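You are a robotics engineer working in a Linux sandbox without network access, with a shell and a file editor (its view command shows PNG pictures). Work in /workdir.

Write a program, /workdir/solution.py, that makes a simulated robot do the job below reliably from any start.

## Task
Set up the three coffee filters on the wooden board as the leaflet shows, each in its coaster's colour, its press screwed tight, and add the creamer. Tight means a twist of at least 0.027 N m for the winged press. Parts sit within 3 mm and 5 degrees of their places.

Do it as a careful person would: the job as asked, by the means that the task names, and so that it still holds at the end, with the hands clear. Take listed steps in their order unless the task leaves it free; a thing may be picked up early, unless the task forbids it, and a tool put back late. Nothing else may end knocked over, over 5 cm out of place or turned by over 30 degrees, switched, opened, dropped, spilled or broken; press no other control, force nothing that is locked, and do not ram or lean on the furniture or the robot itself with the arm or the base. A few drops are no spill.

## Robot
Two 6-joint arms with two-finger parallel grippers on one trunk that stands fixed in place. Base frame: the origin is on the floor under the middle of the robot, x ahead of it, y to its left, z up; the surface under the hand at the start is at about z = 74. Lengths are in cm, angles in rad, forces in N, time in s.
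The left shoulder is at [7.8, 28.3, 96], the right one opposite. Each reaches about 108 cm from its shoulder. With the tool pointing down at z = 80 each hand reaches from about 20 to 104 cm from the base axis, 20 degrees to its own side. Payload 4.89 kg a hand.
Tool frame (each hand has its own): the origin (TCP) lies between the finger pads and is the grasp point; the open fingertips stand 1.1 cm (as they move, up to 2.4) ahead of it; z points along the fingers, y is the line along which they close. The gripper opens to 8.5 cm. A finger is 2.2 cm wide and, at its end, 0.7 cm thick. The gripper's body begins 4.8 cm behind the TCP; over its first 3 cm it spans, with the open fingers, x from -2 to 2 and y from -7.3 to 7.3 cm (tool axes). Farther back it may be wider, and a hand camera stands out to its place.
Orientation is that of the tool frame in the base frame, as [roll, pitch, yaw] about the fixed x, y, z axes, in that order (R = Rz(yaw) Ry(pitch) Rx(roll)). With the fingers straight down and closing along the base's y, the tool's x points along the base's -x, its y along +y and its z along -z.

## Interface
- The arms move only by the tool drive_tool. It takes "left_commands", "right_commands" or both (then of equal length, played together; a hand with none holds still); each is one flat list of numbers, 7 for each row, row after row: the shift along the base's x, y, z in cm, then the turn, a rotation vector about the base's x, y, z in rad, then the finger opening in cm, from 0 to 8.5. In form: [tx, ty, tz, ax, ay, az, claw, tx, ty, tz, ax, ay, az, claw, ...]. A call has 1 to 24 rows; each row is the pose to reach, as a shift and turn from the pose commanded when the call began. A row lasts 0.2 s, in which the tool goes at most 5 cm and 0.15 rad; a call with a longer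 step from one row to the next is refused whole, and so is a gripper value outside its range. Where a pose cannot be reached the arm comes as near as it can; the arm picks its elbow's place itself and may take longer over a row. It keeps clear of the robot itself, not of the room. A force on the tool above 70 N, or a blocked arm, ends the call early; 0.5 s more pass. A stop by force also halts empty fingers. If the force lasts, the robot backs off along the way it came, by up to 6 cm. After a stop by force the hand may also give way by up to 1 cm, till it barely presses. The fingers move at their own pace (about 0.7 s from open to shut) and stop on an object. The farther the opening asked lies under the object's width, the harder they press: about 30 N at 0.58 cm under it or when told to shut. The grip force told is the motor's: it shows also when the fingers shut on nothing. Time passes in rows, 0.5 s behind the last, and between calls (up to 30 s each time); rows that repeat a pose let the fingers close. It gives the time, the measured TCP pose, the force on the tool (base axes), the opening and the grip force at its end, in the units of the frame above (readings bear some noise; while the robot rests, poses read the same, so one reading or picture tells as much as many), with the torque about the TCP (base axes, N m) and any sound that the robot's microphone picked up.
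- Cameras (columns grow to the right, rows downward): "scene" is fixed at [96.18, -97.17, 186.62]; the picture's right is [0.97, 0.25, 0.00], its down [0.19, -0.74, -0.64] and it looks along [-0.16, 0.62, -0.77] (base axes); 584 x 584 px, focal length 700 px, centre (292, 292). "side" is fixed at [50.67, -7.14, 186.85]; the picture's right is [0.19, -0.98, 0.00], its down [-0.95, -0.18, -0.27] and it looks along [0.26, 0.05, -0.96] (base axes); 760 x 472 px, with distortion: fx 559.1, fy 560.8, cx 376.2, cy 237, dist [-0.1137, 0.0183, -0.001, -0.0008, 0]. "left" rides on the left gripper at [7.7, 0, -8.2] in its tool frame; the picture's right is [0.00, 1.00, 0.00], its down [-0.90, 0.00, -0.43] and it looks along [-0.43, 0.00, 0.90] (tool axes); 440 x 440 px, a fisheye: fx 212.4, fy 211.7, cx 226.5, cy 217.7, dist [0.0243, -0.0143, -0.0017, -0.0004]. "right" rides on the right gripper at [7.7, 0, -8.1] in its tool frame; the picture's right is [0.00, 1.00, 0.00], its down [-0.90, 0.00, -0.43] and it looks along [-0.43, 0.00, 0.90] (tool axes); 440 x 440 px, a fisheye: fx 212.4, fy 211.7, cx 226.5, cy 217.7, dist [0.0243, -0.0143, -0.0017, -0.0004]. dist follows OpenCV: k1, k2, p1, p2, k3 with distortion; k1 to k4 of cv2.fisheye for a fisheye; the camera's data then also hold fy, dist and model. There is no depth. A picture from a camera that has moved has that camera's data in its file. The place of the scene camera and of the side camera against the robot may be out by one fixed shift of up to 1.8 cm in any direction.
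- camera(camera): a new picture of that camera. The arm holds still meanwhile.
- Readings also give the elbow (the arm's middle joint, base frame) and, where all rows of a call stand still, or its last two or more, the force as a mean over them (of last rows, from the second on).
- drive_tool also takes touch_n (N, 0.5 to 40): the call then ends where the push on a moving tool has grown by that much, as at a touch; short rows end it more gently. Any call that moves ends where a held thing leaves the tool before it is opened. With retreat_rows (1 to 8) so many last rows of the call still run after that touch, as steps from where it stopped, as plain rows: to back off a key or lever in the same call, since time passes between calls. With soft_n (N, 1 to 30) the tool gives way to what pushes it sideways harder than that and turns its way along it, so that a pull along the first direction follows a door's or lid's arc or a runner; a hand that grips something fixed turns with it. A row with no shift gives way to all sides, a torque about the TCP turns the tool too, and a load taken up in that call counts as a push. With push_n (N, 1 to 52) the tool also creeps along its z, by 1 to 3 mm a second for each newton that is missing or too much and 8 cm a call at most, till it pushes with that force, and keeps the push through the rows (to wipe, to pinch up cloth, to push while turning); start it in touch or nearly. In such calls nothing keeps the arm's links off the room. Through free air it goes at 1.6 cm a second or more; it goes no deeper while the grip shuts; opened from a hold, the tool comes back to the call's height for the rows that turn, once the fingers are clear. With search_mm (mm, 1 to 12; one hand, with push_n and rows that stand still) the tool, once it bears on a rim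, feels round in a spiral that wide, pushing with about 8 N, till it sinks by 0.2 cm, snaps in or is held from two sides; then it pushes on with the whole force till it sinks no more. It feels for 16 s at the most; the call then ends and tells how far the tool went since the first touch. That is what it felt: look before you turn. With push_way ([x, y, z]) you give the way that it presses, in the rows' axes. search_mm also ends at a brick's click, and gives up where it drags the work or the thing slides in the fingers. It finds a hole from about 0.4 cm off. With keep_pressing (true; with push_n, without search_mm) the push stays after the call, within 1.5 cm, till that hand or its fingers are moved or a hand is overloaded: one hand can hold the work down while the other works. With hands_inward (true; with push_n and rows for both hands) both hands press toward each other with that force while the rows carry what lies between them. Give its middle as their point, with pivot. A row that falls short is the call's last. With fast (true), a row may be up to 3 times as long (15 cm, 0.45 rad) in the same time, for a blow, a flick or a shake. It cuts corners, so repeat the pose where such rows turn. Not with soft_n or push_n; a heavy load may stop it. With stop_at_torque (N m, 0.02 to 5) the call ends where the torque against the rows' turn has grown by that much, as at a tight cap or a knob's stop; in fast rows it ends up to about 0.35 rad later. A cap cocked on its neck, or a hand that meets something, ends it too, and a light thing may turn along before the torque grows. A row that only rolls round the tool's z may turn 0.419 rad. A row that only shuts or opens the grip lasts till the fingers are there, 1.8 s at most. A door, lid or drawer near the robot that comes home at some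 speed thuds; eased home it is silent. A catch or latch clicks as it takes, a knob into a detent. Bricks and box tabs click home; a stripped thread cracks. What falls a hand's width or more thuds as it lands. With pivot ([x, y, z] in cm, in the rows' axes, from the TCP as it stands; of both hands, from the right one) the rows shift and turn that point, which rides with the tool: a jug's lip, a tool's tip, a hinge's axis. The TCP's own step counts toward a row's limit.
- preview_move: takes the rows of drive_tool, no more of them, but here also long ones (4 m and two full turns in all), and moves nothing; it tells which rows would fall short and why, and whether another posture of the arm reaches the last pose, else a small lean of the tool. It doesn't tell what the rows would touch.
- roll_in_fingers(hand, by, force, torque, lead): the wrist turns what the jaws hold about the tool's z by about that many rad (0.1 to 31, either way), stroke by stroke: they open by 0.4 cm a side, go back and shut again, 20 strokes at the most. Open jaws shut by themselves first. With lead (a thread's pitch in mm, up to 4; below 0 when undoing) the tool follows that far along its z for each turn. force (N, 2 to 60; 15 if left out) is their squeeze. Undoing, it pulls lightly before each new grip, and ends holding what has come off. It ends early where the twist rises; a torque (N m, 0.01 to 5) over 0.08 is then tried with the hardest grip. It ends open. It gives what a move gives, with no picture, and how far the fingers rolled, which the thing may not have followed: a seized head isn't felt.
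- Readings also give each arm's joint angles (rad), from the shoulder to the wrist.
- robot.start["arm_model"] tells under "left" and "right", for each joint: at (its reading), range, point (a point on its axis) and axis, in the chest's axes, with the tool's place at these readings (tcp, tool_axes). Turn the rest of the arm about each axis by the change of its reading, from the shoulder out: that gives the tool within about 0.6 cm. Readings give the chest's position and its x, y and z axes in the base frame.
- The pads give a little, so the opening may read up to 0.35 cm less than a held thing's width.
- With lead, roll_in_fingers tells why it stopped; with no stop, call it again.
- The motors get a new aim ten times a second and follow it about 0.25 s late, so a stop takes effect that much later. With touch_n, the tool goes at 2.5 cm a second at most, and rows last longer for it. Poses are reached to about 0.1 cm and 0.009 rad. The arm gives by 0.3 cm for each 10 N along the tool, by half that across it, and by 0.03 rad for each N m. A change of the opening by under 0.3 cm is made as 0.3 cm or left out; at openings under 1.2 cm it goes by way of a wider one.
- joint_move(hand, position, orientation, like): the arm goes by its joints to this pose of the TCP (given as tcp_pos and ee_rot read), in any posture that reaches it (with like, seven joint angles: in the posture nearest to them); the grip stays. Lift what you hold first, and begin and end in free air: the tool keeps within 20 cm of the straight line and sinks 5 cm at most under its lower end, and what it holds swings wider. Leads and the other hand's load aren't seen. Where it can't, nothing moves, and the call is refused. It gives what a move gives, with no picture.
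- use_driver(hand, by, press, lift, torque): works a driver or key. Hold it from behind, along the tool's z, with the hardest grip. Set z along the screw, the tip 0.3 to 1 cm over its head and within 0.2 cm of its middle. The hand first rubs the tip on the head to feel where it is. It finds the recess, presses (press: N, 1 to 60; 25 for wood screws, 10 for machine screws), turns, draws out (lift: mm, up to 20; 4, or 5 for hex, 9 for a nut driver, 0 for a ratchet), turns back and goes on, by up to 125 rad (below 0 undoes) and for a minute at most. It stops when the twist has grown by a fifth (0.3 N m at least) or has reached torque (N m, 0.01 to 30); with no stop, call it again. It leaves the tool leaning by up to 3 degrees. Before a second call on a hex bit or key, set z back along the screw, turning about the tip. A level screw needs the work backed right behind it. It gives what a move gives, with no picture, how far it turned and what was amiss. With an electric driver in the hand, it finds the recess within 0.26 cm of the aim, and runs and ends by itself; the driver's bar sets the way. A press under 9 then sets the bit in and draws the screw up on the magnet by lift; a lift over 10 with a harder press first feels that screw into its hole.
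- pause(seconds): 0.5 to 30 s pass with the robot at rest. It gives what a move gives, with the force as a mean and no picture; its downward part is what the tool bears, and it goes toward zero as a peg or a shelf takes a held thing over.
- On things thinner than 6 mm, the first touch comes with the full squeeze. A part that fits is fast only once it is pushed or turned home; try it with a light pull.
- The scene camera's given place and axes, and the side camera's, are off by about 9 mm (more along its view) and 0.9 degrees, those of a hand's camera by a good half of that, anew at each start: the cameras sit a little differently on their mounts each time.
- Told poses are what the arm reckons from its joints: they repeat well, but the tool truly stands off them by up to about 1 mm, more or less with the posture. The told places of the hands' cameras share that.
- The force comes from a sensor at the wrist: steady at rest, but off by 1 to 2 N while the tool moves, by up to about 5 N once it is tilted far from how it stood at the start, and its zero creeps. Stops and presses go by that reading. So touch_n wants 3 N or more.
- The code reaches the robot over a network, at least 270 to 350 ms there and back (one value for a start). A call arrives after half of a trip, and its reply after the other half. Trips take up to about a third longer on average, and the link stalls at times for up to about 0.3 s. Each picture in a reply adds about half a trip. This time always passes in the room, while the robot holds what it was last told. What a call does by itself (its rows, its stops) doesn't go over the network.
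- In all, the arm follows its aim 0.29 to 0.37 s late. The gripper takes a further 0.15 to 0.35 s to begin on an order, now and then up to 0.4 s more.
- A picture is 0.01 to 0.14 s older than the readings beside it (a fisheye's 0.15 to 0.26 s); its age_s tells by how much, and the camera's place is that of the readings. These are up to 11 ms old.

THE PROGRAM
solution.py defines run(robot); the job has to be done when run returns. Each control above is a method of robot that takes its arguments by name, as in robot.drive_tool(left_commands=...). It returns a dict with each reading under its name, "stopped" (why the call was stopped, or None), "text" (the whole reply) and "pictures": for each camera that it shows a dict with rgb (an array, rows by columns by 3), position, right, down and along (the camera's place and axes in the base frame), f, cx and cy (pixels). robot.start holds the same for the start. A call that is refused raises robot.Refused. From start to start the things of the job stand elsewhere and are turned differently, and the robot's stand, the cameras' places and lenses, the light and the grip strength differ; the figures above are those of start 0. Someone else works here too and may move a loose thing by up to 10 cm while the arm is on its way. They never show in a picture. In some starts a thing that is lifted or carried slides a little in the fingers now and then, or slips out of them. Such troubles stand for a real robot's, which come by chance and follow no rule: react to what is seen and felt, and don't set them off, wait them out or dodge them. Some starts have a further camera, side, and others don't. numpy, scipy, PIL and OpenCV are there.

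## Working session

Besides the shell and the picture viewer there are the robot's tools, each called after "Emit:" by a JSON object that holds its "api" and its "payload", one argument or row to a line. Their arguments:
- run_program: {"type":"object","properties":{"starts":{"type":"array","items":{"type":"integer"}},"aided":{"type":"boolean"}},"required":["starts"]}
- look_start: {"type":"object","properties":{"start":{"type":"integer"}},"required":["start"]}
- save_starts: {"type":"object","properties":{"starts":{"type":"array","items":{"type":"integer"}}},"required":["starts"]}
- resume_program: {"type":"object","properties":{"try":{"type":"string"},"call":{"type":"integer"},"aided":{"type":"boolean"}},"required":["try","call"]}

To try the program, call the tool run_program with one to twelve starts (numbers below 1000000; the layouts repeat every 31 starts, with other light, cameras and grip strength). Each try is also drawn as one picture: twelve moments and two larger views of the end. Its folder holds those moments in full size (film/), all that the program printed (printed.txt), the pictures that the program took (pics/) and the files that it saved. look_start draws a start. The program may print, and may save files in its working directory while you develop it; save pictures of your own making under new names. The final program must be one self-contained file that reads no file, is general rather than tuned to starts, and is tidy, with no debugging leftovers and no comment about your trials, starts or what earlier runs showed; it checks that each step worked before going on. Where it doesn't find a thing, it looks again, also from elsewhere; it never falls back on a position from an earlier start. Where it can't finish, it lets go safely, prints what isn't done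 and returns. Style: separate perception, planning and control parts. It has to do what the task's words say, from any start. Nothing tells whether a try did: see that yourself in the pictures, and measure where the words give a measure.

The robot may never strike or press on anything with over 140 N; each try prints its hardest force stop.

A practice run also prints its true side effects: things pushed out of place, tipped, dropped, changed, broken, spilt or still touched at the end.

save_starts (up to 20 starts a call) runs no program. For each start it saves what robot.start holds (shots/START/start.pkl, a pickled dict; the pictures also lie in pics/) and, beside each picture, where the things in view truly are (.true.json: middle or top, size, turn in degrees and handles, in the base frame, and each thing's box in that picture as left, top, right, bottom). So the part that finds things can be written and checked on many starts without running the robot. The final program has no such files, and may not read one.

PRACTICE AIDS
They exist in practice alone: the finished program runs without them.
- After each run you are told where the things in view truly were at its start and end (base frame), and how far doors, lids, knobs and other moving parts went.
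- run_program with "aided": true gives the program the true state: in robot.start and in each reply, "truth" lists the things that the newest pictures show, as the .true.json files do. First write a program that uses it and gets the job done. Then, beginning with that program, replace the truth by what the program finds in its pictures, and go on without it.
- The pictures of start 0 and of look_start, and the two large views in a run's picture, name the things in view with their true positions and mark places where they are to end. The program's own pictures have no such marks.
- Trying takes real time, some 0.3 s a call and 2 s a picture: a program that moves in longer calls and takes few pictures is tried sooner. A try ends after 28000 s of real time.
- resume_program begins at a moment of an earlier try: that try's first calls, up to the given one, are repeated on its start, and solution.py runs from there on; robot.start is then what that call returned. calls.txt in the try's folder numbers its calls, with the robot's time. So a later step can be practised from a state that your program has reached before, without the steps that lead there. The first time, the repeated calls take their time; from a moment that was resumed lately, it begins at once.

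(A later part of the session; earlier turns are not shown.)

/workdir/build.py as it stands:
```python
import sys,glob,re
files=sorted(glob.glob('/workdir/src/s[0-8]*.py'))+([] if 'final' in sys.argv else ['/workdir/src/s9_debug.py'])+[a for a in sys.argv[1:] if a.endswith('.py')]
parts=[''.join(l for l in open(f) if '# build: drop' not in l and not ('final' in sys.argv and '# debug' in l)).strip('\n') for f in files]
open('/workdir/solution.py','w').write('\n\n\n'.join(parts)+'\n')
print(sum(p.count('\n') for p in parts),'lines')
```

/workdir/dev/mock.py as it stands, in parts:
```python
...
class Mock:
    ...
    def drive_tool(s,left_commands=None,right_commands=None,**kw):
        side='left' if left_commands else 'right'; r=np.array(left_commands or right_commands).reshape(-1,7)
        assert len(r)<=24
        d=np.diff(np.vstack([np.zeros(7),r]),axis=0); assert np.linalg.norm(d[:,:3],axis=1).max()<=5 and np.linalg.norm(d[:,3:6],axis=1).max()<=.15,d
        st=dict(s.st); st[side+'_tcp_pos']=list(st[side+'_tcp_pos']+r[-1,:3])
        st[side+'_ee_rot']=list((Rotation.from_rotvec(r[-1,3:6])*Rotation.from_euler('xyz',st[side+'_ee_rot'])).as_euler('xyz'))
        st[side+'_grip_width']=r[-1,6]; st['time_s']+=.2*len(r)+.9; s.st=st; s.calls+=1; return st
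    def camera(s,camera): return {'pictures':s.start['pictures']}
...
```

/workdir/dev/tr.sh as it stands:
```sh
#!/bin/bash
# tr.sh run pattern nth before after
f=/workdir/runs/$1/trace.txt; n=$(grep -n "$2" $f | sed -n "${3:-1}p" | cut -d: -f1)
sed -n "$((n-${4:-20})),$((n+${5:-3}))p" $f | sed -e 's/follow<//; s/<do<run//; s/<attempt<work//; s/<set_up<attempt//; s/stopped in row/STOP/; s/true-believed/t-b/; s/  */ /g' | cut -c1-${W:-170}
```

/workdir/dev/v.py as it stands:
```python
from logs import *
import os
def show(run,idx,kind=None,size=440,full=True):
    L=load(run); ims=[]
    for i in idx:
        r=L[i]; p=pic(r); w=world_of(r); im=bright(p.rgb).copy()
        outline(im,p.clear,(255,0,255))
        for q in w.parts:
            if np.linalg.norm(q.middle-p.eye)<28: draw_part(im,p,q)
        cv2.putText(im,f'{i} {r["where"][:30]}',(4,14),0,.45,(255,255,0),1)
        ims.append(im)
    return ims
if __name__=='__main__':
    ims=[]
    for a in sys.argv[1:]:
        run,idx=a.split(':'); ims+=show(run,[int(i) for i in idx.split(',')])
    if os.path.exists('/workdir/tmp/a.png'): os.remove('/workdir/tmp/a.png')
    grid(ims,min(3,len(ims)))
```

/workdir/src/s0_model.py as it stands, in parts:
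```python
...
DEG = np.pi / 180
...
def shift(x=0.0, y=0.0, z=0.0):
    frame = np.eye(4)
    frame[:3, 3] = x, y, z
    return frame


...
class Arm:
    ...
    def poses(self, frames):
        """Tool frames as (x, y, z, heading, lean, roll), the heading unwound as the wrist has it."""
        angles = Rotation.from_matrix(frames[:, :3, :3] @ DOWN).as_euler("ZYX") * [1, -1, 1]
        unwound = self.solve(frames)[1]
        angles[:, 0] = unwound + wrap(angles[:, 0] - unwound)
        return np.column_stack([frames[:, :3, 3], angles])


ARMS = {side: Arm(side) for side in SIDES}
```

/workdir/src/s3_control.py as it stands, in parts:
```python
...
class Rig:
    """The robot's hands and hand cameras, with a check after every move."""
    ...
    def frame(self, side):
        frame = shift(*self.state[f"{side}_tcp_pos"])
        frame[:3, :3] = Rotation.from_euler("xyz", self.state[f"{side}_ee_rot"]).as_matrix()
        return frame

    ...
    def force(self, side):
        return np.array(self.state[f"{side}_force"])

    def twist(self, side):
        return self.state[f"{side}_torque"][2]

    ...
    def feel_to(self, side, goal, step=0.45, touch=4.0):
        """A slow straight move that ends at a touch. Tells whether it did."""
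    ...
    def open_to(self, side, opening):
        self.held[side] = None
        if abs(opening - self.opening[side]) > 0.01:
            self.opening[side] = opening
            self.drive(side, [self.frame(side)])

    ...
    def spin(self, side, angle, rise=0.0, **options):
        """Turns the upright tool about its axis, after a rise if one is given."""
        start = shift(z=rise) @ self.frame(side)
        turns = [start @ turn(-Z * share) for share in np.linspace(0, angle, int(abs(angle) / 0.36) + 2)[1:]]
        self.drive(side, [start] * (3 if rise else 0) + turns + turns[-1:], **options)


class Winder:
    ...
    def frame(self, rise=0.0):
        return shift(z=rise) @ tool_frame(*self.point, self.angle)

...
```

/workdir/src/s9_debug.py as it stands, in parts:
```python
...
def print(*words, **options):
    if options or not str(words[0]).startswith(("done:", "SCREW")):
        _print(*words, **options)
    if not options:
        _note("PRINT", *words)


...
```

```bash
cd /workdir && grep -h "close_on<pick\|PRINT\|TRUTH regrip" runs/020_start11/trace.txt | awk '$2+0>540' | sed -e 's/  */ /g; s/F \[.*Tz [-0-9.]*//; s/true-believed/t-b/; s/open_to<close_on<//' | cut -c1-140 | head -34;  W=170 dev/tr.sh 020_start11 "PRINT trouble" 1 16 0
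```

```text
[ 549 1155.1] PRINT SCREW 0 0.02 14.0
[ 551 1158.0] PRINT SCREW 1 0.0 14.0
[ 558 1171.6] PRINT SCREW 0 0.02 14.0
[ 560 1174.3] PRINT SCREW 82 0.06 14.0
[ 567 1187.9] PRINT SCREW 90 0.07 14.0
[ 572 1195.5] PRINT done: screwing the gold filter's press tight
[ 575 1202.7] TRUTH regrip press t-b [-0.06 -0. -0.03] true [65.5, -41.4, 75.6] tilt 102 / 101.5 yaw -37.0 / 143
[ 578 1208.4] TRUTH regrip press t-b [-0.14 0.06 -0.03] true [65.5, -41.4, 75.6] tilt 102 / 101.5 yaw -37.0 / 142
[ 579 1211.2] R 1 [ 63.46 -39.83 77.41] [-38. 9. 0.] w 3.5 4.28 23.5  pick<make_room
[ 591 1240.8] TRUTH regrip press t-b [-0.23 -0.15 -0.03] true [59.1, -24.9, 75.6] tilt 102 / 101.5 yaw -134.0 / 46
[ 595 1248.0] TRUTH regrip press t-b [-0.26 -0.19 -0.03] true [59.1, -24.9, 75.6] tilt 102 / 101.5 yaw -134.0 / 46
[ 596 1250.4] R 1 [ 56.88 -27.27 76.93] [46. 38. -0.] w 0.0 0.6 22.6  pick<make_room
[ 597 1252.5] PRINT trouble with the press of the blue filter: it slipped out of the fingers
[ 612 1280.6] TRUTH regrip press t-b [-0.22 -0.14 -0.03] true [58.9, -25.1, 75.6] tilt 102 / 101.5 yaw -132.0 / 48
[ 616 1288.2] TRUTH regrip press t-b [-0.36 -0.26 -0.03] true [58.9, -25.1, 75.6] tilt 102 / 101.5 yaw -132.0 / 48
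[ 618 1291.9] R 1 [ 56.89 -27.46 76.79] [48. 38. -0.] w 0.0 0.85 24.1  pick<make_room
[ 631 1326.6] TRUTH regrip press t-b [-0.12 0.02 0. ] true [58.9, -13.0, 76.6] tilt 0 / 0.0 yaw 147.0 / -39
[ 634 1332.5] TRUTH regrip press t-b [-0.13 0.05 0. ] true [58.9, -13.0, 76.6] tilt 0 / 0.0 yaw 147.0 / -39
[ 635 1334.6] R 1 [ 59.05 -13.02 80.35] [-39. 0. -0.] w 0.0 0.6 23.0  pick<fetch
[ 637 1338.8] PRINT trouble with the press of the blue filter: it slipped out of the fingers
[ 652 1367.0] TRUTH regrip press t-b [-0.06 -0.03 -0.01] true [57.7, -18.6, 75.2] tilt 110 / 109.8 yaw -168.0 / 12
[ 656 1374.2] TRUTH regrip press t-b [-0.11 0.02 -0.01] true [57.7, -18.6, 75.2] tilt 110 / 109.8 yaw -168.0 / 11
[ 657 1377.1] R 1 [ 57.8 -18.94 77.34] [12. 0. 20.] w 4.4 5.12 23.4  pick<make_room
[ 678 1420.7] TRUTH regrip press t-b [-0.09 -0.07 -0.01] true [53.0, -7.1, 75.2] tilt 110 / 109.8 yaw 135.0 / -44
[ 682 1427.9] TRUTH regrip press t-b [-0.17 -0.05 -0.01] true [53.0, -7.1, 75.2] tilt 110 / 109.8 yaw 135.0 / -45
[ 683 1431.1] R 1 [52.84 -7.26 77.72] [-44. -0. 19.] w 4.4 4.53 0.0  stopped in row 1 (right hand): pick<make_room
[ 684 1433.3] PRINT trouble with the press of the blue filter: stopped in row 1 (right hand): the held thing left the tool; the commanded po
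[ 690 1443.8] TRUTH regrip press t-b [-0.05 -0.03 -0.01] true [53.0, -7.0, 75.2] tilt 110 / 109.8 yaw 136.0 / -44
[ 694 1451.0] TRUTH regrip press t-b [-0.13 -0. -0.01] true [53.0, -7.0, 75.2] tilt 110 / 109.8 yaw 136.0 / -43
[ 696 1455.2] R 1 [52.89 -7.35 77.35] [-43. -0. 20.] w 4.4 5.12 23.5  pick<make_room
[ 717 1496.2] TRUTH regrip press t-b [-0.15 0.01 -0.01] true [52.9, -7.0, 75.2] tilt 110 / 109.8 yaw 135.0 / -45
[ 721 1503.5] TRUTH regrip press t-b [-0.19 -0. -0.01] true [52.9, -7.0, 75.2] tilt 110 / 109.8 yaw 135.0 / -45
[ 722 1506.3] R 1 [52.81 -7.21 77.39] [-44. -0. 20.] w 4.4 5.12 23.2  pick<make_room
[ 743 1547.6] TRUTH regrip press t-b [-0.14 0.06 -0.01] true [52.9, -7.0, 75.2] tilt 110 / 109.8 yaw 136.0 / -43
[ 123 261.2] LOAD moved [-0.04 0.01 -0.01] [-0. -0. -0.]
[ 123 261.2] TRUTH load creamer t-b [0.17 0.5 0.44] true [70.0, -18.2, 82.6] tilt 6 / 0.1 yaw -169.0 / -120
[ 123 261.2] STACK coaster {} [-0.03 -0.01 0. ] support 0.94
[ 124 264.6] L 9 [ 73.13 -12.67 83.43] [-120. -8. 0.] w 3.76 4.53 23.3 F [ 0.1 -0.1 0.1] Tz 0.02 go<bring<set_up
[ 125 266.4] L 4 [ 73.11 -12.69 82.78] [-120. -8. 0.] w 3.76 4.53 23.1 F [-0.6 0. 0.6] Tz 0.01 shift_to<bring<set_up
[ 126 268.7] L 15 {'touch_n': 3.0} [ 73.13 -12.68 81.8 ] [-120. -8. 0.] w 3.76 4.53 23.1 F [0.2 0.6 0.6] Tz 0.0 STOP 7 (left hand): feel_to<<genexpr><bring<set_up
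[ 127 270.6] L 5 [ 73.07 -12.72 83.41] [-120. -9. 0.] w 3.76 4.53 23.6 F [-0.3 0.1 0.1] Tz -0.01 shift_to<bring<set_up
[ 128 273.5] L 9 [ 69.82 -18.44 84.86] [-120. -8. 1.] w 3.76 4.53 22.9 F [-0.3 0.2 -0.3] Tz -0.02 go<aim<bring
[ 129 273.5] LOOK 36 left aim<bring
[ 129 273.5] LOAD moved [0. 0. 0.02] [-0. 0.4 -0. ]
[ 129 273.5] TRUTH load creamer t-b [0.14 0.48 0.45] true [69.9, -18.2, 82.6] tilt 6 / 0.3 yaw -169.0 / -120
[ 129 273.5] STACK coaster {} [0.01 0. 0.01] support 0.92
[ 130 276.9] L 9 [ 73.28 -12.95 83.41] [-120. -8. 0.] w 3.76 4.53 23.2 F [0.2 0.1 0.4] Tz 0.02 go<bring<set_up
[ 131 278.7] L 4 [ 73.34 -12.86 82.8 ] [-120. -8. 1.] w 3.76 4.53 22.8 F [0.1 0.3 0.1] Tz -0.01 shift_to<bring<set_up
[ 132 281.0] L 15 {'touch_n': 3.0} [ 73.3 -12.96 81.84] [-120. -8. 1.] w 3.76 4.53 23.3 F [-0.5 -0.2 0.9] Tz 0.03 STOP 7 (left hand): feel_to<<genexpr><bring<set_up
[ 133 282.9] L 5 [ 73.3 -12.81 83.35] [-120. -8. -0.] w 3.76 4.53 23.1 F [-0.1 0. -0.1] Tz -0.03 shift_to<bring<set_up
[ 133 282.9] PRINT trouble with the creamer: the part does not go into its place
```

```bash
cd /workdir && W=150 dev/tr.sh 020_start11 "PRINT trouble" 1 66 -36 | grep -v "open_to\|STACK" ; cd dev; python3 v.py 020_start11:29,30,35
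```

```text
[ 89 192.6] L 4 [ 73.1 -12.92 82.53] [-105. -1. 1.] w 3.76 4.53 23.6 F [ 0.4 0.5 -0.3] Tz 0.03 shift_to<bring<set_up
[ 90 195.0] L 15 {'touch_n': 3.0} [ 73.06 -12.94 81.35] [-105. -0. 1.] w 3.76 4.53 23.9 F [ 0. -0.5 -0.3] Tz 0.01 STOP 7 (left hand): feel_to<<genexpr
[ 91 196.9] L 5 [ 73.11 -12.73 83.12] [-104. -1. 0.] w 3.76 4.53 23.3 F [ 0.4 0.5 -0.7] Tz 0.01 shift_to<bring<set_up
[ 92 199.7] L 9 [ 72.96 -19.45 84.57] [-105. -1. 0.] w 3.76 4.53 23.7 F [0.1 0.3 0. ] Tz 0.01 go<aim<bring
[ 93 199.7] LOOK 30 left aim<bring
[ 93 199.7] LOAD moved [-0.65 -0.01 0.11] [ 0. -7.6 0. ]
[ 93 199.7] TRUTH load creamer t-b [0. 0.49 0.15] true [72.9, -19.4, 82.2] tilt 2 / 7.4 yaw -154.0 / -105
[ 94 203.4] L 10 [ 73.12 -12.81 83.28] [-90. -8. 0.] w 3.76 4.53 23.7 F [-0.4 0.4 0. ] Tz 0.0 go<bring<set_up
[ 95 205.2] L 4 [ 73.03 -12.9 82.68] [-90. -8. 1.] w 3.76 4.53 23.3 F [-0.5 0.3 0.8] Tz 0.0 shift_to<bring<set_up
[ 96 207.3] L 15 {'touch_n': 3.0} [ 73.05 -12.91 81.77] [-90. -8. 0.] w 3.76 4.53 24.0 F [-0.3 0.2 0.9] Tz 0.03 STOP 6 (left hand): feel_to<<genexpr><
[ 97 209.3] L 5 [ 73.12 -12.8 83.22] [-90. -8. 0.] w 3.76 4.53 23.2 F [ 0.1 0.2 -0.3] Tz -0.01 shift_to<bring<set_up
[ 98 212.1] L 9 [ 69.72 -18.61 84.75] [-90. -8. 0.] w 3.76 4.53 23.7 F [-0.4 0.8 -0.3] Tz 0.01 go<aim<bring
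[ 99 212.1] LOOK 31 left aim<bring
[ 99 212.1] LOAD moved [-0.02 -0.02 0.05] [0. 0.3 0. ]
[ 99 212.1] TRUTH load creamer t-b [-0.16 0.46 0.25] true [69.6, -18.3, 82.4] tilt 5 / 0.2 yaw -139.0 / -90
[ 100 215.6] L 9 [ 73.3 -12.78 83.34] [-105. -8. 1.] w 3.76 4.53 23.3 F [ 0. -0.3 0.7] Tz 0.02 go<bring<set_up
[ 101 217.4] L 4 [ 73.27 -12.84 82.67] [-105. -8. -0.] w 3.76 4.53 23.4 F [-0.3 -0.1 0.1] Tz 0.01 shift_to<bring<set_up
[ 102 219.5] L 15 {'touch_n': 3.0} [ 73.26 -12.86 81.81] [-104. -8. 0.] w 3.76 4.53 23.3 F [-0.3 0.3 1. ] Tz 0.02 STOP 7 (left hand): feel_to<<genexpr
[ 103 221.5] L 5 [ 73.34 -12.8 83.31] [-105. -8. 0.] w 3.76 4.53 23.1 F [ 0. 0. -1.1] Tz 0.01 shift_to<bring<set_up
[ 104 224.3] L 9 [ 69.82 -18.53 84.78] [-120. -8. 0.] w 3.76 4.53 22.9 F [-0.2 0.4 -0.3] Tz 0.01 go<aim<bring
[ 105 224.3] LOOK 32 left aim<bring
[ 105 224.3] LOAD moved [-0.03 -0.03 0.07] [-0. 0. -0.]
[ 105 224.3] TRUTH load creamer t-b [0.15 0.49 0.39] true [69.9, -18.2, 82.5] tilt 5 / 0.1 yaw -169.0 / -120
[ 106 227.8] L 9 [ 73.05 -12.84 83.37] [-120. -8. 0.] w 3.76 4.53 23.1 F [-0.5 0.1 -0.1] Tz 0.01 go<bring<set_up
[ 107 229.5] L 4 [ 73.04 -12.84 82.79] [-120. -8. 0.] w 3.76 4.53 23.1 F [-0.4 0.1 -0.2] Tz 0.01 shift_to<bring<set_up
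[ 108 231.8] L 15 {'touch_n': 3.0} [ 73.06 -12.84 81.78] [-120. -8. 0.] w 3.76 4.53 23.1 F [-0.6 -0.2 0.8] Tz 0.01 STOP 7 (left hand): feel_to<<genexp
[ 109 233.8] L 5 [ 73.03 -12.85 83.38] [-120. -8. 0.] w 3.76 4.53 23.3 F [-0.2 -0.1 -0.7] Tz -0.01 shift_to<bring<set_up
[ 110 236.6] L 9 [ 69.84 -18.52 84.88] [-120. -8. 0.] w 3.76 4.53 23.3 F [ 0.4 0.4 -0.2] Tz -0.02 go<aim<bring
```

View /workdir/tmp/a.png

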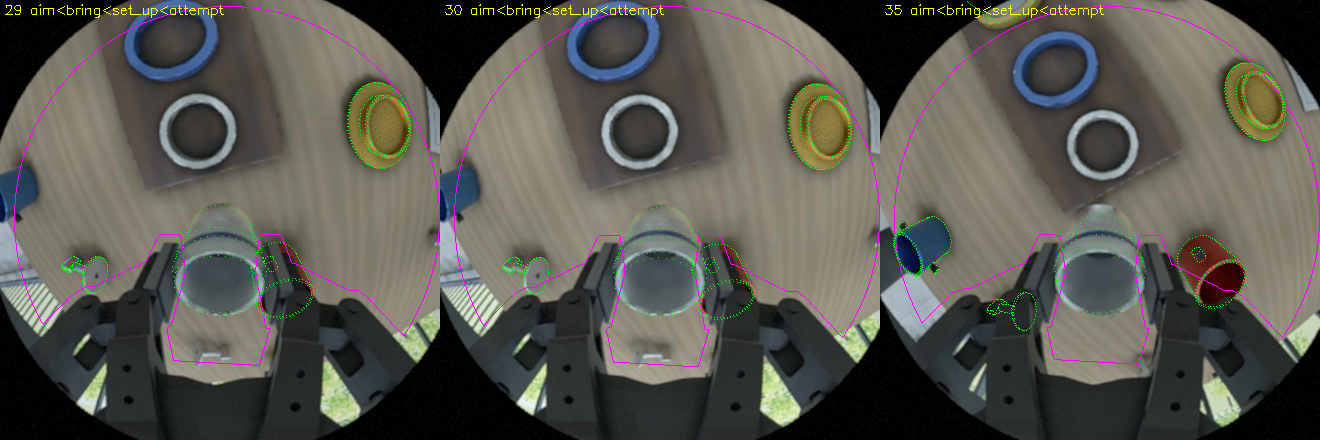

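```bash
cd /workdir && W=150 dev/tr.sh 020_start11 "PRINT trouble" 1 78 -67 | grep -v "open_to\|STACK" ; echo; W=150 dev/tr.sh 020_start12 "PRINT trouble" 1 135 0 | grep  "push_n\|SCREW\|TRUTH knobs blue cup" | sed -e 's/spin<wind<.*//; s/w 0.0 0.6[0-9]* //; s/TRUTH knobs//' | cut -c1-110 | head -60
```

```text
[ 81 173.2] L 12 {'touch_n': 4.0} [90.63 40.59 78.86] [ 0. 0. -0.] w 6.56 6.65 0.0 F [-0.2 0.8 0.6] Tz 0.03 feel_to<pick<fetch<set_up
[ 82 173.2] LOOK 28 left pick<fetch
[ 82 173.2] TRUTH regrip creamer t-b [-0.21 -0.02 0. ] true [90.5, 40.6, 76.5] tilt 0 / 0.0 yaw -48.0 / 0
[ 84 178.2] L 6 [90.68 40.65 81.79] [ 0. -0. 0.] w 3.76 4.53 23.2 F [-0.4 0.6 -0.2] Tz 0.0 shift_to<pick<fetch
[ 85 183.1] L 19 [81.87 10.6 88.21] [-52. -0. 0.] w 3.76 4.53 23.3 F [ 0.2 1.1 -0.6] Tz 0.03 go<aim<bring
[ 86 187.4] L 17 [ 73.05 -19.44 84.56] [-105. -0. 0.] w 3.76 4.53 24.1 F [0. 0.4 0.4] Tz 0.01 go<aim<bring
[ 87 187.4] LOOK 29 left aim<bring
[ 87 187.4] LOAD moved [-0.06 0.06 0.01] [-0. -0.2 -0. ]
[ 87 187.4] TRUTH load creamer t-b [-0.08 0.21 0.01] true [73.0, -19.4, 82.2] tilt 0 / 0.4 yaw -154.0 / -105
[ 88 190.9] L 9 [ 73.07 -12.91 83.05] [-105. -1. 0.] w 3.76 4.53 23.7 F [-0.1 0.8 -0.1] Tz 0.02 go<bring<set_up

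[ 530 1150.7] R 6 {'push_n': 14.0} [ 73.13 -20.46 91.32] [-131. -0. 0.] w 0.0 0.59 43.6 F [ 0.9 0.5 13.8] Tz 0
[ 531 1150.7]  blue cup t-b [ 0.08 -0.06 -0. ] true [73.1, -20.6, 86.3] tilt 0 / 0.0 yaw 141.0 / -39
[ 531 1150.7] PRINT SCREW 0 0.01 14.0
[ 537 1164.4] R 6 {'push_n': 14.0} [ 73.14 -20.42 91.37] [-41. -0. 0.] w 0.0 0.59 43.1 F [ 0.5 -0.2 14.1] Tz 0
[ 538 1164.4]  blue cup t-b [ 0.04 -0.11 -0. ] true [73.1, -20.4, 86.3] tilt 0 / 0.0 yaw 58.0 / 57
[ 538 1164.4] PRINT SCREW 84 0.04 14.0
[ 539 1167.0] R 6 {'push_n': 14.0} [ 73.11 -20.5 91.36] [-131. -1. -0.] w 0.0 0.59 43.4 F [-0.6 -1.2 14. ] Tz 
[ 540 1167.0]  blue cup t-b [ 0.09 -0.01 -0. ] true [73.2, -20.4, 86.3] tilt 0 / 0.0 yaw -32.0 / 148
[ 540 1167.0] PRINT SCREW 89 0.02 14.0
[ 546 1180.7] R 6 {'push_n': 22.0} [ 73.1 -20.41 91.39] [-41. 0. 0.] w 0.0 0.59 43.7 F [-0.1 0.6 21.4] Tz 0.02
[ 547 1180.7]  blue cup t-b [ 0. -0.07 -0. ] true [73.2, -20.5, 86.3] tilt 0 / 0.0 yaw -121.0 / -121
[ 547 1180.7] PRINT SCREW 90 0.04 22.0
[ 548 1183.4] R 6 {'push_n': 22.0} [ 73.17 -20.41 91.34] [-131. -1. 0.] w 0.0 0.59 43.5 F [-0.3 -0.6 22.2] Tz 
[ 549 1183.4]  blue cup t-b [ 0.03 -0.05 -0. ] true [73.1, -20.5, 86.3] tilt 0 / 0.0 yaw 149.0 / -31
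[ 549 1183.4] PRINT SCREW 90 0.03 22.0
[ 555 1197.5] R 6 {'push_n': 22.0} [ 73.04 -20.45 91.37] [-41. 0. 0.] w 0.0 0.59 43.0 F [-0.3 0.7 21.1] Tz 0.0
[ 556 1197.5]  blue cup t-b [ 0.02 -0.07 -0. ] true [73.1, -20.5, 86.3] tilt 0 / 0.0 yaw 58.0 / 57
[ 556 1197.5] PRINT SCREW -88 0.03 22.0
[ 557 1200.2] R 6 {'push_n': 22.0} [ 73.06 -20.47 91.36] [-131. -0. 0.] w 0.0 0.59 43.6 F [ 0.7 -0.9 22.8] Tz 
[ 558 1200.2]  blue cup t-b [ 0.07 0.01 -0. ] true [73.1, -20.5, 86.3] tilt 0 / 0.0 yaw -32.0 / 148
[ 558 1200.2] PRINT SCREW 89 0.04 22.0
[ 564 1213.9] R 6 {'push_n': 22.0} [ 73.08 -20.38 91.38] [-41. 0. 0.] w 0.0 0.59 43.5 F [-0.3 0.1 21.2] Tz 0.0
[ 565 1213.9]  blue cup t-b [ 0.13 -0.09 -0. ] true [73.2, -20.4, 86.3] tilt 0 / 0.0 yaw -121.0 / -123
[ 565 1213.9] PRINT SCREW -89 0.04 22.0
[ 566 1216.6] R 6 {'push_n': 22.0} [ 73.07 -20.37 91.37] [-131. -1. 1.] w 0.0 0.59 43.7 F [ 0.7 -0.7 20.9] Tz 
[ 567 1216.6]  blue cup t-b [ 0.05 -0.05 0. ] true [73.1, -20.4, 86.3] tilt 0 / 0.0 yaw 148.0 / -32
[ 567 1216.6] PRINT SCREW 89 0.04 22.0
[ 573 1230.5] R 6 {'push_n': 22.0} [ 73.15 -20.37 91.39] [-41. 0. 0.] w 0.0 0.59 43.4 F [-0.6 0.7 21.9] Tz 0.0
[ 574 1230.5]  blue cup t-b [ 0.07 -0.16 0. ] true [73.2, -20.5, 86.3] tilt 0 / 0.0 yaw 59.0 / 57
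[ 574 1230.5] PRINT SCREW -89 0.04 22.0
[ 575 1233.2] R 6 {'push_n': 22.0} [ 73.15 -20.38 91.38] [-131. -0. 0.] w 0.0 0.59 43.7 F [ 0.4 0.2 21.5] Tz 0
[ 576 1233.2]  blue cup t-b [ 0.03 -0.09 0. ] true [73.1, -20.5, 86.3] tilt 0 / 0.0 yaw -31.0 / 149
[ 576 1233.2] PRINT SCREW 88 0.04 22.0
[ 582 1246.8] R 6 {'push_n': 22.0} [ 73.11 -20.4 91.38] [-41. 0. 0.] w 0.0 0.59 43.2 F [-0.1 0.1 21.4] Tz 0.01
[ 583 1246.8]  blue cup t-b [ 0.11 -0.17 0. ] true [73.2, -20.5, 86.3] tilt 0 / 0.0 yaw -121.0 / -123
[ 583 1246.8] PRINT SCREW -88 0.03 22.0
[ 584 1249.5] R 6 {'push_n': 22.0} [ 73.17 -20.43 91.37] [-131. -0. 0.] w 0.0 0.59 43.0 F [-0.2 -0.7 21.2] Tz 
[ 585 1249.5]  blue cup t-b [-0.03 -0.06 0. ] true [73.1, -20.5, 86.3] tilt 0 / 0.0 yaw 148.0 / -32
[ 585 1249.5] PRINT SCREW 88 0.03 22.0
[ 591 1263.0] R 6 {'push_n': 22.0} [ 73.14 -20.42 91.34] [-41. 0. -0.] w 0.0 0.59 43.6 F [-0.3 0.8 21.5] Tz 0.
[ 592 1263.0]  blue cup t-b [ 0.08 -0.14 0. ] true [73.2, -20.5, 86.3] tilt 0 / 0.0 yaw 59.0 / 57
[ 592 1263.0] PRINT SCREW -88 0.03 22.0
```

```bash
cd /workdir && grep -n "stop_at_torque\|roll_in_fingers" -r dev/*.py tmp/*.py 2>/dev/null | cut -c1-200 | head -20; ls tmp | head -80 | tr '\n' ' '; grep -h "stop_at_torque\|roll_in" runs/*/calls.txt | cut -c1-60 | sed 's/^[0-9 .]*//' | sort | uniq -c | head; head -c 600 runs/020_start12/calls.txt; ls runs/020_start12
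```

```text
dev/e6.py:12:            g.last=robot.drive_tool(right_commands=[float(v) for r in rows for v in r],push_n=3,stop_at_torque=0.06); st(g,'turn%d'%k)
KL.pkl a.png cal_013_start1.pkl cal_013_start2.pkl cal_013_start3.pkl cal_013_start4.pkl cal_013_start5.pkl cal_013_start6.pkl cal_013_start7.pkl cal_013_start8.pkl exp_lid.py exp_press.py mont.py mount9_left.npy mount9_right.npy o1 o2 p1.txt p2.txt scatter.png scene_0.png scene_12.png scene_18.png scene_24.png scene_30.png scene_6.png src_014 src_015 stats.py 1 1.7 s drive_tool
2 3.4 s drive_tool
3 5.4 s drive_tool
4 8.1 s drive_tool
5 8.4 s camera
6 11.2 s drive_tool
7 11.5 s camera
8 15.5 s drive_tool
9 15.8 s camera
10 19.2 s drive_tool
11 19.5 s camera
12 23.5 s drive_tool
13 23.8 s camera
14 26.7 s drive_tool
15 27.0 s camera
16 29.8 s drive_tool
17 30.1 s camera
18 33.3 s drive_tool
19 33.6 s camera
20 36.8 s drive_tool
21 37.0 s camera
22 40.0 s drive_tool
23 40.3 s camera
24 44.3 s drive_tool
25 48.3 s drive_tool
26 48.6 s camera
27 52.5 s drive_tool
28 52.8 s camera
29 56.2 s drive_tool
30 56.5 s camera
31 60.0 s drive_tool
32 60.3 s camercalls.txt
film
film.png
log.pkl
pics
printed.txt
solution.py
trace.txt
```

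```bash
cd /workdir && cat dev/e6.py dev/e7.py dev/e8.py | cut -c1-220; for r in 009 010 011 012; do echo == $r; cut -c1-200 runs/${r}_start9/printed.txt | tail -14; done; cat tmp/exp_press.py | head -40
```

```text
def st(g,tag):
    L=g.last; T=g.r.camera(camera='right')['truth']
    T=[t for t in T if abs(t['centre'][0]-73)<2 and abs(t['centre'][1]-5)<2]
    print(tag,L['right_tcp_pos'],round(np.degrees(L['right_ee_rot'][2])+180),'F',L['right_force'],'Tz',L['right_torque'][2],'w',L['right_grip_width'],L['stopped'] and L['stopped'][:70],[(t['name'][-5:],t['foot_top_z'][0]
def run(robot):
    g=Rig(robot); h='right'; g.grip[h]=0
    c=np.array([73.04,4.92,92.2])
    g.move(h,g=1.5,hold=0); st(g,'open'); g.move(h,c); g.move(h,g=0,hold=0); st(g,'shut')
    for k in range(7):
        for j in range(2):
            rows=[[0,0,0,0,0,-np.pi/2*i/6,0] for i in range(1,7)]
            g.last=robot.drive_tool(right_commands=[float(v) for r in rows for v in r],push_n=3,stop_at_torque=0.06); st(g,'turn%d'%k)
        print(g.last['text'].split('chest axes')[1][60:]) if k==0 else 0
        p,R=g.pose(h); g.move(h,g=1.5,hold=0); g.move(h,p+[0,0,2],hold=0)
        rows=[[0,0,0,0,0,np.pi*i/8,1.5] for i in range(1,9)]
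        g.last=robot.drive_tool(right_commands=[float(v) for r in rows for v in r])
        g.move(h,p); g.move(h,g=0,hold=0)
    g.snap(h,'end')
def run(robot):
    g=Rig(robot); h='right'; g.grip[h]=0
    R=rz(rad(-37))@ry(-rad(70))@DOWN; c=np.array([73.0,4.95,87.2])-R[:,2]*0.8
    g.move('left',c-R[:,2]*10+[0,0,3],R,g=8.5); g.move('left',c-R[:,2]*6); g.move('left',c); g.move('left',g=0,hold=0); g.show('left')
    tot=0
    for k in range(46):
        d=40 if k<3 else 5 if k<36 else 12
        if tot+d>290: break
        tot+=d
        g.last=robot.drive_tool(right_commands=[0,0,0,0,0,-rad(d)/2,0,0,0,0,0,0,-rad(d),0])
        x=g.last['text'].split('chest axes')[1].split('\n')[1:]
        L=g.last=robot.pause(seconds=1.5)
        s=''
        if k%3==0:
            T=robot.camera(camera='right')['truth']; s=[(t['name'][-3:],t['yaw']) for t in T if abs(t['centre'][0]-73)<2 and abs(t['centre'][1]-5)<2 and t['name'][-3:] in('cup','ess')]
        print(tot,round(np.degrees(L['right_ee_rot'][2])+180,1),L['right_torque'][2],L['right_force'],s,*x)
    print(L['text'][-500:])
def st(g,tag):
    L=g.last; T=g.r.camera(camera='right')['truth']
    T={t['name'][-3:]:t for t in T if abs(t['centre'][0]-73)<2 and abs(t['centre'][1]-5)<2}
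    print(tag,L['right_tcp_pos'],round(np.degrees(L['right_ee_rot'][2])+180),'F',L['right_force'],'Tz',L['right_torque'][2],L['stopped'] and L['stopped'][:70],[(k,t['centre'][:2],t['yaw']) for k,t in T.items() if k in('c
def turn(g,deg,n,**kw):
    rows=[[0,0,0,0,0,-rad(deg)*i/n,0] for i in range(1,n+1)]
    g.last=g.r.drive_tool(right_commands=[float(v) for r in rows for v in r],**kw)
def run(robot):
    g=Rig(robot); h='right'; g.grip[h]=0
    turn(g,150,8,push_n=4); st(g,'4')
    for P in (8,8,12,12,16,16,22,22):
        turn(g,0,3,push_n=P); turn(g,17,4,push_n=P); st(g,P)
    g.move(h,g=1.5,hold=0); st(g,'open')
    p,R=g.pose(h); g.move(h,p+[0,0,3]); st(g,'up')
== 009
 t 79.8 right [60.01, -15.97, 79.03] [-3.14, 0.005, -1.565] F [0.0, -0.2, -0.1] T [0.02, 0.01, -0.02] w 1.12 40.1
TRUTH winged press [59.9, -15.9, 75.6] 90.0 102 [73.0, 78.3]
stem t 91.2 right [59.89, -14.69, 77.32] [3.136, -0.874, -1.571] F [4.0, -2.1, -0.8] T [0.14, 0.41, -0.41] w 1.04 39.9
STOP stopped in row 6 (right hand): the force on the tool changed by as much as was asked; the commanded pose now lies on the row's line, as far along as the tool got
stand t 100.0 right [60.06, -15.91, 77.64] [3.142, 0.908, -1.572] F [0.2, 5.5, 3.2] T [-0.75, -0.05, -0.06] w 0.96 39.8
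[ 60.         -15.91486613  77.49605739]
TRUTH winged press [60.0, -13.6, 76.6] -90.0 0 [74.0, 79.2]
wing t 116.0 right [59.91, -13.68, 80.39] [-3.136, 0.0, 1.574] F [-0.2, -0.3, -0.7] T [0.03, -0.03, 0.01] w 0.6 38.6
TRUTH winged press [60.0, -13.5, 94.2] -90.0 0 [91.6, 96.8]
TRUTH gold brewing cup [73.0, 4.9, 86.3] -96.0 0 [83.6, 89.1]
STOP stopped in row 9 (right hand): the force on the tool changed by as much as was asked; the commanded pose now lies on the row's line, as far along as the tool got
post t 133.0 right [73.04, 4.92, 92.79] [3.14, -0.003, -0.523] F [0.5, -0.1, -0.5] T [-0.01, 0.07, -0.01] w 0.6 38.3
disc z 86.36000000000001
TRUTH winged press [73.1, 4.9, 88.4] 150.0 0 [85.8, 91.0]
== 010
turn0 [73.04, 4.92, 92.11] 330 F [0.4, -0.6, 2.3] Tz 0.0 w 0.6 None [('plate', 82.6, 113.0, 0), ('g cup', 83.5, -116.0, 0), ('glass', 75.8, 23.0, 0), ('press', 85.0, -30.0, 0)]

turn1 [73.01, 4.93, 92.02] 60 F [-0.2, -0.3, 4.1] Tz -0.01 w 0.6 None [('plate', 82.6, 111.0, 0), ('g cup', 83.5, -119.0, 0), ('glass', 75.8, 23.0, 0), ('press', 85.0, -120.0, 0)]
turn1 [73.01, 4.91, 92.0] 330 F [-0.6, 0.0, 2.6] Tz 0.02 w 0.6 None [('plate', 82.6, 111.0, 0), ('g cup', 83.5, -120.0, 0), ('glass', 75.8, 23.0, 0), ('press', 85.0, 150.0, 0)]
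turn2 [73.02, 4.92, 91.99] 60 F [-0.5, 0.1, 2.5] Tz 0.0 w 0.6 None [('plate', 82.6, 110.0, 0), ('g cup', 83.5, -121.0, 0), ('glass', 75.8, 23.0, 0), ('press', 84.9, 60.0, 0)]
turn2 [73.0, 4.91, 91.98] 330 F [-0.2, -0.4, 2.6] Tz -0.01 w 0.6 None [('plate', 82.6, 110.0, 0), ('g cup', 83.5, -121.0, 0), ('glass', 75.8, 23.0, 0), ('press', 84.9, -30.0, 0)]
turn3 [73.0, 4.94, 91.89] 60 F [0.0, -0.3, 2.8] Tz 0.01 w 0.6 None [('plate', 82.6, 109.0, 0), ('g cup', 83.5, -123.0, 0), ('glass', 75.8, 23.0, 0), ('press', 84.9, -120.0, 0)]
turn3 [73.01, 4.92, 91.87] 330 F [0.6, -0.6, 2.7] Tz -0.01 w 0.6 None [('plate', 82.6, 109.0, 0), ('g cup', 83.5, -124.0, 0), ('glass', 75.8, 23.0, 0), ('press', 84.8, 150.0, 0)]
turn4 [73.03, 4.96, 91.86] 60 F [-0.4, -0.9, 2.2] Tz 0.01 w 0.6 None [('plate', 82.6, 108.0, 0), ('g cup', 83.6, -126.0, 0), ('glass', 75.8, 23.0, 0), ('press', 84.8, 60.0, 0)]
turn4 [72.97, 4.97, 91.84] 330 F [0.1, 0.0, 2.9] Tz 0.0 w 0.6 None [('plate', 82.6, 108.0, 0), ('g cup', 83.6, -127.0, 0), ('glass', 75.8, 23.0, 0), ('press', 84.8, -30.0, 0)]
turn5 [72.97, 4.97, 91.86] 60 F [-0.1, -0.2, 3.1] Tz 0.0 w 0.6 None [('plate', 82.6, 107.0, 0), ('g cup', 83.6, -127.0, 0), ('glass', 75.8, 23.0, 0), ('press', 84.8, -120.0, 0)]
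turn5 [72.98, 5.01, 91.84] 330 F [0.0, 0.3, 2.3] Tz 0.02 w 0.6 None [('plate', 82.6, 100.0, 0), ('g cup', 83.6, -135.0, 0), ('glass', 75.8, 23.0, 0), ('press', 84.8, 150.0, 0)]
turn6 [73.01, 5.0, 91.79] 60 F [-0.6, 0.0, 2.8] Tz 0.01 w 0.6 None [('plate', 82.6, 13.0, 0), ('g cup', 83.5, 135.0, 0), ('glass', 75.8, 23.0, 0), ('press', 84.7, 60.0, 0)]
turn6 [72.99, 4.99, 91.78] 330 F [-1.0, -0.6, 2.6] Tz 0.02 w 0.6 None [('plate', 82.6, -70.0, 0), ('g cup', 83.5, 49.0, 0), ('glass', 75.8, 23.0, 0), ('press', 84.7, -30.0, 0)]
== 011
285 225.0 -0.01 [0.1, -0.2, 0.2] 
94, 0.892, 0.0, 1.855, 3.941, 1.145, -0.164]
left_elbow: [38.3, 34.91, 122.7]
right_tcp_pos: [72.79, 5.28, 92.2]
right_ee_rot: [-3.138, -0.009, 0.786]
right_force: [0.1, -0.2, 0.2]
right_mean force: [-0.03, -0.2, 0.1]
right_torque: [0.03, 0.02, -0.01]
right_grip_width: 0.0
right_grip_force: 31.7
right_joint angles: [0.45, 0.855, 0.0, 0.909, 1.772, 1.564, 2.806]
right_elbow: [34.6, -27.42, 123.91]
chest position: [0.02, -0.02, 95.99]
chest axes: [[1.0, 0.0, 0.0], [0.0, 1.0, 0.0], [0.0, 0.0, 1.0]]
== 012
4 [72.96, 5.01, 91.84] 360 F [-0.9, -0.2, 3.4] Tz 0.02 None [('cup', [73.0, 5.0], -128.0), ('ass', [73.0, 5.1], 23.0)] 84.8 rel -52.0
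8 [73.02, 5.02, 91.82] 343 F [0.4, -0.2, 6.6] Tz 0.02 None [('cup', [73.0, 5.0], -128.0), ('ass', [73.0, 5.1], 23.0)] 84.7 rel -69.0
8 [73.04, 5.02, 91.81] 326 F [-0.5, 0.2, 8.8] Tz 0.02 None [('cup', [73.1, 5.0], -129.0), ('ass', [73.0, 5.1], 23.0)] 84.7 rel -85.0
12 [73.06, 5.04, 91.8] 309 F [-0.5, -0.8, 12.8] Tz 0.03 None [('cup', [73.1, 5.0], -136.0), ('ass', [73.0, 5.1], 23.0)] 84.7 rel -95.0
12 [73.06, 5.03, 91.8] 292 F [-0.3, 0.3, 12.4] Tz 0.02 None [('cup', [73.1, 5.0], -153.0), ('ass', [73.0, 5.1], 22.0)] 84.7 rel -95.0
16 [73.05, 5.04, 91.8] 275 F [-0.8, 0.6, 15.2] Tz 0.05 None [('cup', [73.1, 5.0], -170.0), ('ass', [73.0, 5.1], 22.0)] 84.7 rel -95.0
16 [73.07, 5.03, 91.8] 258 F [0.5, 0.0, 15.5] Tz 0.07 None [('cup', [73.1, 5.0], 173.0), ('ass', [73.0, 5.1], 22.0)] 84.7 rel -95.0
22 [73.06, 5.06, 91.76] 241 F [-0.1, -0.3, 22.6] Tz 0.06 None [('cup', [73.1, 5.0], 156.0), ('ass', [73.0, 5.1], 21.0)] 84.7 rel -95.0
22 [73.09, 5.07, 91.76] 224 F [-0.5, -0.3, 23.0] Tz 0.06 None [('cup', [73.1, 5.0], 139.0), ('ass', [73.0, 5.1], 21.0)] 84.7 rel -95.0
open [73.1, 5.06, 91.67] 224 F [0.3, 0.0, 0.3] Tz 0.0 None [('cup', [73.1, 5.0], 139.0), ('ass', [73.0, 5.1], 21.0)] 84.8 rel -95.0
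up [72.98, 4.96, 93.46] 224 F [-0.4, -0.6, -0.7] Tz 0.0 None [('cup', [73.1, 5.0], 139.0), ('ass', [73.0, 5.1], 21.0)] 84.8 rel -95.0
def run(robot):
    np.set_printoptions(suppress=True, linewidth=200, precision=2)
    rig = Rig(robot); side = "right"; rig.opening[side] = 0.0
    t0 = rig.frame(side)
    def truth():
        t = robot.camera(camera=side)["truth"]
        return [(x["name"][5:8], x["centre"], x["tilt"], x["yaw"]) for x in t if x["name"] in ("winged press", "gold brewing cup", "gold drip plate") and abs(x["centre"][1]) < 2]
    print(truth())
    rig.drive(side, [shift(0.12, 0.0, 0.3) @ t0] * 3)
    rig.feel_to(side, shift(0.12, 0, -1.5) @ t0, 0.25, 3.0)
    print(rig.frame(side)[:3, 3], truth())
    r = robot.drive_tool(right_commands=[0.0] * 7, push_n=4, search_mm=3, push_way=[0, 0, -1])
    print(r["text"][:700]); print(r["stopped"])
    print(truth())
```

```bash
cd /workdir && cat > tmp/exp_twist.py <<'E'
def run(robot):
    np.set_printoptions(suppress=True, linewidth=200, precision=3)
    rig = Rig(robot); side = "right"; rig.opening[side] = 0.0
    def truth():
        t = robot.camera(camera=side)["truth"]
        return [(x["name"][5:9], x["yaw"]) for x in t if abs(x["centre"][1] + 20.5) < 2 and abs(x["centre"][0] - 73) < 2]
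    def stroke(deg, rows, **kw):
        a = ARMS[side].poses(rig.frame(side)[None])[0][3]
        cmds = [[0, 0, 0, 0, 0, -deg * DEG * (i + 1) / rows, rig.opening[side]] for i in range(rows)]
        rig.state = robot.drive_tool(right_commands=[float(v) for r in cmds for v in r], **kw)
        b = ARMS[side].poses(rig.frame(side)[None])[0][3]
        tz = [rig.twist(side)]
        print(kw, "turned", round((a - b) / DEG, 1), "Fz", rig.force(side)[2], "Tz", tz, (rig.state["stopped"] or "")[:90])
    def still():
        out = []
        for _ in range(6):
            rig.state = robot.pause(seconds=0.5); out.append(rig.twist(side))
        print("   still", out, round(np.mean(out), 3), rig.force(side)[2])
    def regrip():
        rig.open_to(side, 1.8); still(); rig.spin(side, np.pi, 2.8)
        rig.feel_to(side, shift(z=-2.8) @ rig.frame(side)); still(); rig.open_to(side, 0.0)
    print(truth()); still()
    for limit in (0.03, 0.05, 0.07, 0.1):
        stroke(20, 4, push_n=22, stop_at_torque=limit); still()
    print(truth())
    regrip()
    for push, limit in ((14, 0.04), (30, 0.05), (30, 0.07), (38, 0.07), (38, 0.1), (38, 0.14)):
        stroke(0, 4, push_n=push)
        stroke(24, 4, push_n=push, stop_at_torque=limit); still()
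    print(truth())
    rig.open_to(side, 1.8); rig.spin(side, np.pi, 3.5)
    for limit in (0.02, 0.03, 0.04, 0.05):
        stroke(40, 4, stop_at_torque=limit)
E
python3 build.py tmp/exp_twist.py
```

```text
2210 lines
```

Emit:
{"api": "resume_program", "payload": {
  "try": "020_start12",
  "call": 546,
  "aided": true
}}

```text
start 12: the program ran to its end; ended at 1328 s after 107 calls; force stops 0; side effects: none; picture: runs/021_start12/film.png
truly, at the start (base frame, cm): short glass middle [83.7, 35.3, 77.8], turned -3.0 degrees; red drip plate middle [84.7, -12.4, 74.9], turned -88.0 degrees; red brewing cup middle [73.5, -41.7, 76.7], turned 120.0 degrees; red phin lid middle [83.5, 22.4, 75.9], turned -25.0 degrees; short glass middle [51.6, 11.8, 77.8], turned -177.0 degrees; gold drip plate middle [86.0, -29.0, 74.9], turned -82.0 degrees; gold brewing cup middle [91.3, -53.2, 76.7], turned -99.0 degrees; gold phin lid middle [59.6, 1.8, 75.9], turned -83.0 degrees; short glass middle [96.2, 19.9, 77.8], turned -84.0 degrees; blue drip plate middle [86.5, -1.0, 74.9], turned -90.0 degrees; blue brewing cup middle [85.4, -63.6, 76.7], turned 71.0 degrees; blue phin lid middle [73.6, 19.3, 75.9], turned -138.0 degrees; china creamer middle [70.8, 34.4, 76.5], turned -43.0 degrees; winged press middle [82.4, -47.1, 75.6], turned -117.0 degrees; winged press middle [104.1, -36.6, 75.6], turned 44.0 degrees; winged press middle [59.6, -20.9, 75.6], turned 5.0 degrees
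truly, at the end (base frame, cm): short glass middle [73.1, -20.4, 79.6], turned -112.0 degrees; red drip plate middle [73.0, 0.6, 83.6], turned 109.0 degrees; red brewing cup middle [73.0, 0.6, 86.3], turned -90.0 degrees; red phin lid middle [83.5, 22.4, 75.9], turned -25.0 degrees; short glass middle [73.1, 0.6, 79.6], turned -151.0 degrees; gold drip plate middle [73.0, -10.0, 83.6], turned -119.0 degrees; gold brewing cup middle [73.0, -10.0, 86.3], turned -90.0 degrees; gold phin lid middle [59.6, 1.8, 75.9], turned -83.0 degrees; short glass middle [73.0, -9.9, 79.6], turned -154.0 degrees; blue drip plate middle [73.3, -20.4, 83.6], turned -44.0 degrees; blue brewing cup middle [73.3, -20.3, 86.3], turned -154.0 degrees; blue phin lid middle [73.6, 19.3, 75.9], turned -138.0 degrees; china creamer middle [73.0, -28.0, 78.3], turned -148.0 degrees; winged press middle [73.0, 0.6, 87.4], turned 45.0 degrees; winged press middle [73.3, -20.3, 87.4], turned -72.0 degrees; winged press middle [73.0, -10.0, 87.4], turned -89.0 degrees
 turned 3.7 Fz 1.8 Tz [-0.04] stopped in row 3 (right hand): the torque grew by the amount asked; the commanded pose is 
   still [-0.01, -0.03, -0.01, -0.02, 0.0, -0.03] -0.017 1.5
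{'push_n': 22, 'stop_at_torque': 0.1} turned 8.8 Fz 2.1 Tz [-0.05] stopped in row 4 (right hand): the torque grew by the amount asked; the commanded pose is 
   still [-0.04, -0.05, -0.05, -0.05, -0.04, -0.05] -0.047 3.0
[(' gla', -110.0), ('drip', -34.0), ('brew', -137.0), ('d pr', -56.0)]
   still [-0.03, -0.04, -0.03, -0.03, -0.04, -0.03] -0.033 0.5
   still [-0.01, -0.01, -0.01, -0.01, -0.01, 0.0] -0.008 0.3
{'push_n': 14} turned 0.0 Fz 14.3 Tz [-0.01] 
{'push_n': 14, 'stop_at_torque': 0.04} turned 1.1 Fz 1.4 Tz [-0.04] stopped in row 2 (right hand): the torque grew by the amount asked; the commanded pose is 
   still [-0.02, -0.01, -0.02, -0.02, -0.02, -0.02] -0.018 1.0
{'push_n': 30} turned 0.0 Fz 27.9 Tz [-0.04] 
{'push_n': 30, 'stop_at_torque': 0.05} turned 1.1 Fz 4.5 Tz [-0.06] stopped in row 2 (right hand): the torque grew by the amount asked; the commanded pose is 
   still [-0.04, -0.03, -0.02, -0.02, -0.04, -0.03] -0.03 4.6
{'push_n': 30} turned 0.0 Fz 28.0 Tz [-0.05] 
{'push_n': 30, 'stop_at_torque': 0.07} turned 2.4 Fz 3.9 Tz [-0.07] stopped in row 2 (right hand): the torque grew by the amount asked; the commanded pose is 
   still [-0.06, -0.05, -0.05, -0.05, -0.04, -0.05] -0.05 4.4
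{'push_n': 38} turned 0.0 Fz 35.0 Tz [-0.07] 
{'push_n': 38, 'stop_at_torque': 0.07} turned 4.0 Fz 4.7 Tz [-0.07] stopped in row 3 (right hand): the torque grew by the amount asked; the commanded pose is 
   still [-0.05, -0.05, -0.04, -0.04, -0.05, -0.04] -0.045 4.8
{'push_n': 38} turned 0.0 Fz 35.2 Tz [-0.06] 
{'push_n': 38, 'stop_at_torque': 0.1} turned 4.2 Fz 3.8 Tz [-0.07] stopped in row 3 (right hand): the torque grew by the amount asked; the commanded pose is 
   still [-0.05, -0.06, -0.05, -0.06, -0.05, -0.05] -0.053 3.8
{'push_n': 38} turned -0.0 Fz 34.9 Tz [-0.05] 
{'push_n': 38, 'stop_at_torque': 0.14} turned 4.2 Fz 5.5 Tz [-0.09] stopped in row 3 (right hand): the torque grew by the amount asked; the commanded pose is 
   still [-0.05, -0.05, -0.04, -0.05, -0.05, -0.05] -0.048 4.9
[(' gla', -112.0), ('drip', -44.0), ('brew', -153.0), ('d pr', -71.0)]
{'stop_at_torque': 0.02} turned 39.9 Fz -0.1 Tz [-0.04] 
{'stop_at_torque': 0.03} turned 40.3 Fz 0.0 Tz [-0.02] 
{'stop_at_torque': 0.04} turned 40.0 Fz 0.7 Tz [-0.04] 
{'stop_at_torque': 0.05} turned 40.0 Fz 0.0 Tz [-0.03]
```

```bash
cd /workdir && head -8 runs/021_start12/printed.txt | cut -c1-260; python3 - <<'E'
s=open('tmp/exp_twist.py').read()
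i=s.index("    print(truth()); still()")
s=s[:i]+'''    print(truth())
    def series(push, limits):
        for limit in limits:
            stroke(0, 5, push_n=push)
            stroke(12, 4, push_n=push, stop_at_torque=limit)
            if "crack" in rig.state["text"]: print("CRACK")
        print(truth())
    series(4, (0.02, 0.03, 0.045, 0.06))
    series(8, (0.04, 0.06, 0.08, 0.11))
    regrip()
    series(14, (0.05, 0.08, 0.11, 0.15, 0.2))
    series(22, (0.1, 0.15, 0.2, 0.3))
'''
s=s.replace('print(kw, "turned"','deg and print(*kw.values(), "turned"').replace('[:90]','[:20]')
open('tmp/exp_twist.py','w').write(s)
E
python3 build.py tmp/exp_twist.py
```

```text
[(' gla', -110.0), ('drip', -20.0), ('brew', -121.0), ('d pr', -41.0)]
   still [-0.01, -0.02, -0.02, -0.01, -0.01, -0.01] -0.013 21.3
{'push_n': 22, 'stop_at_torque': 0.03} turned 0.6 Fz 1.6 Tz [-0.03] stopped in row 2 (right hand): the torque grew by the amount asked; the commanded pose is 
   still [-0.02, -0.02, -0.02, -0.01, -0.02, -0.03] -0.02 2.4
{'push_n': 22, 'stop_at_torque': 0.05} turned 3.4 Fz 1.7 Tz [-0.05] stopped in row 3 (right hand): the torque grew by the amount asked; the commanded pose is 
   still [-0.02, -0.04, -0.04, -0.03, -0.03, -0.02] -0.03 0.9
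{'push_n': 22, 'stop_at_torque': 0.07} turned 3.7 Fz 1.8 Tz [-0.04] stopped in row 3 (right hand): the torque grew by the amount asked; the commanded pose is 
   still [-0.01, -0.03, -0.01, -0.02, 0.0, -0.03] -0.017 1.5
2210 lines
```

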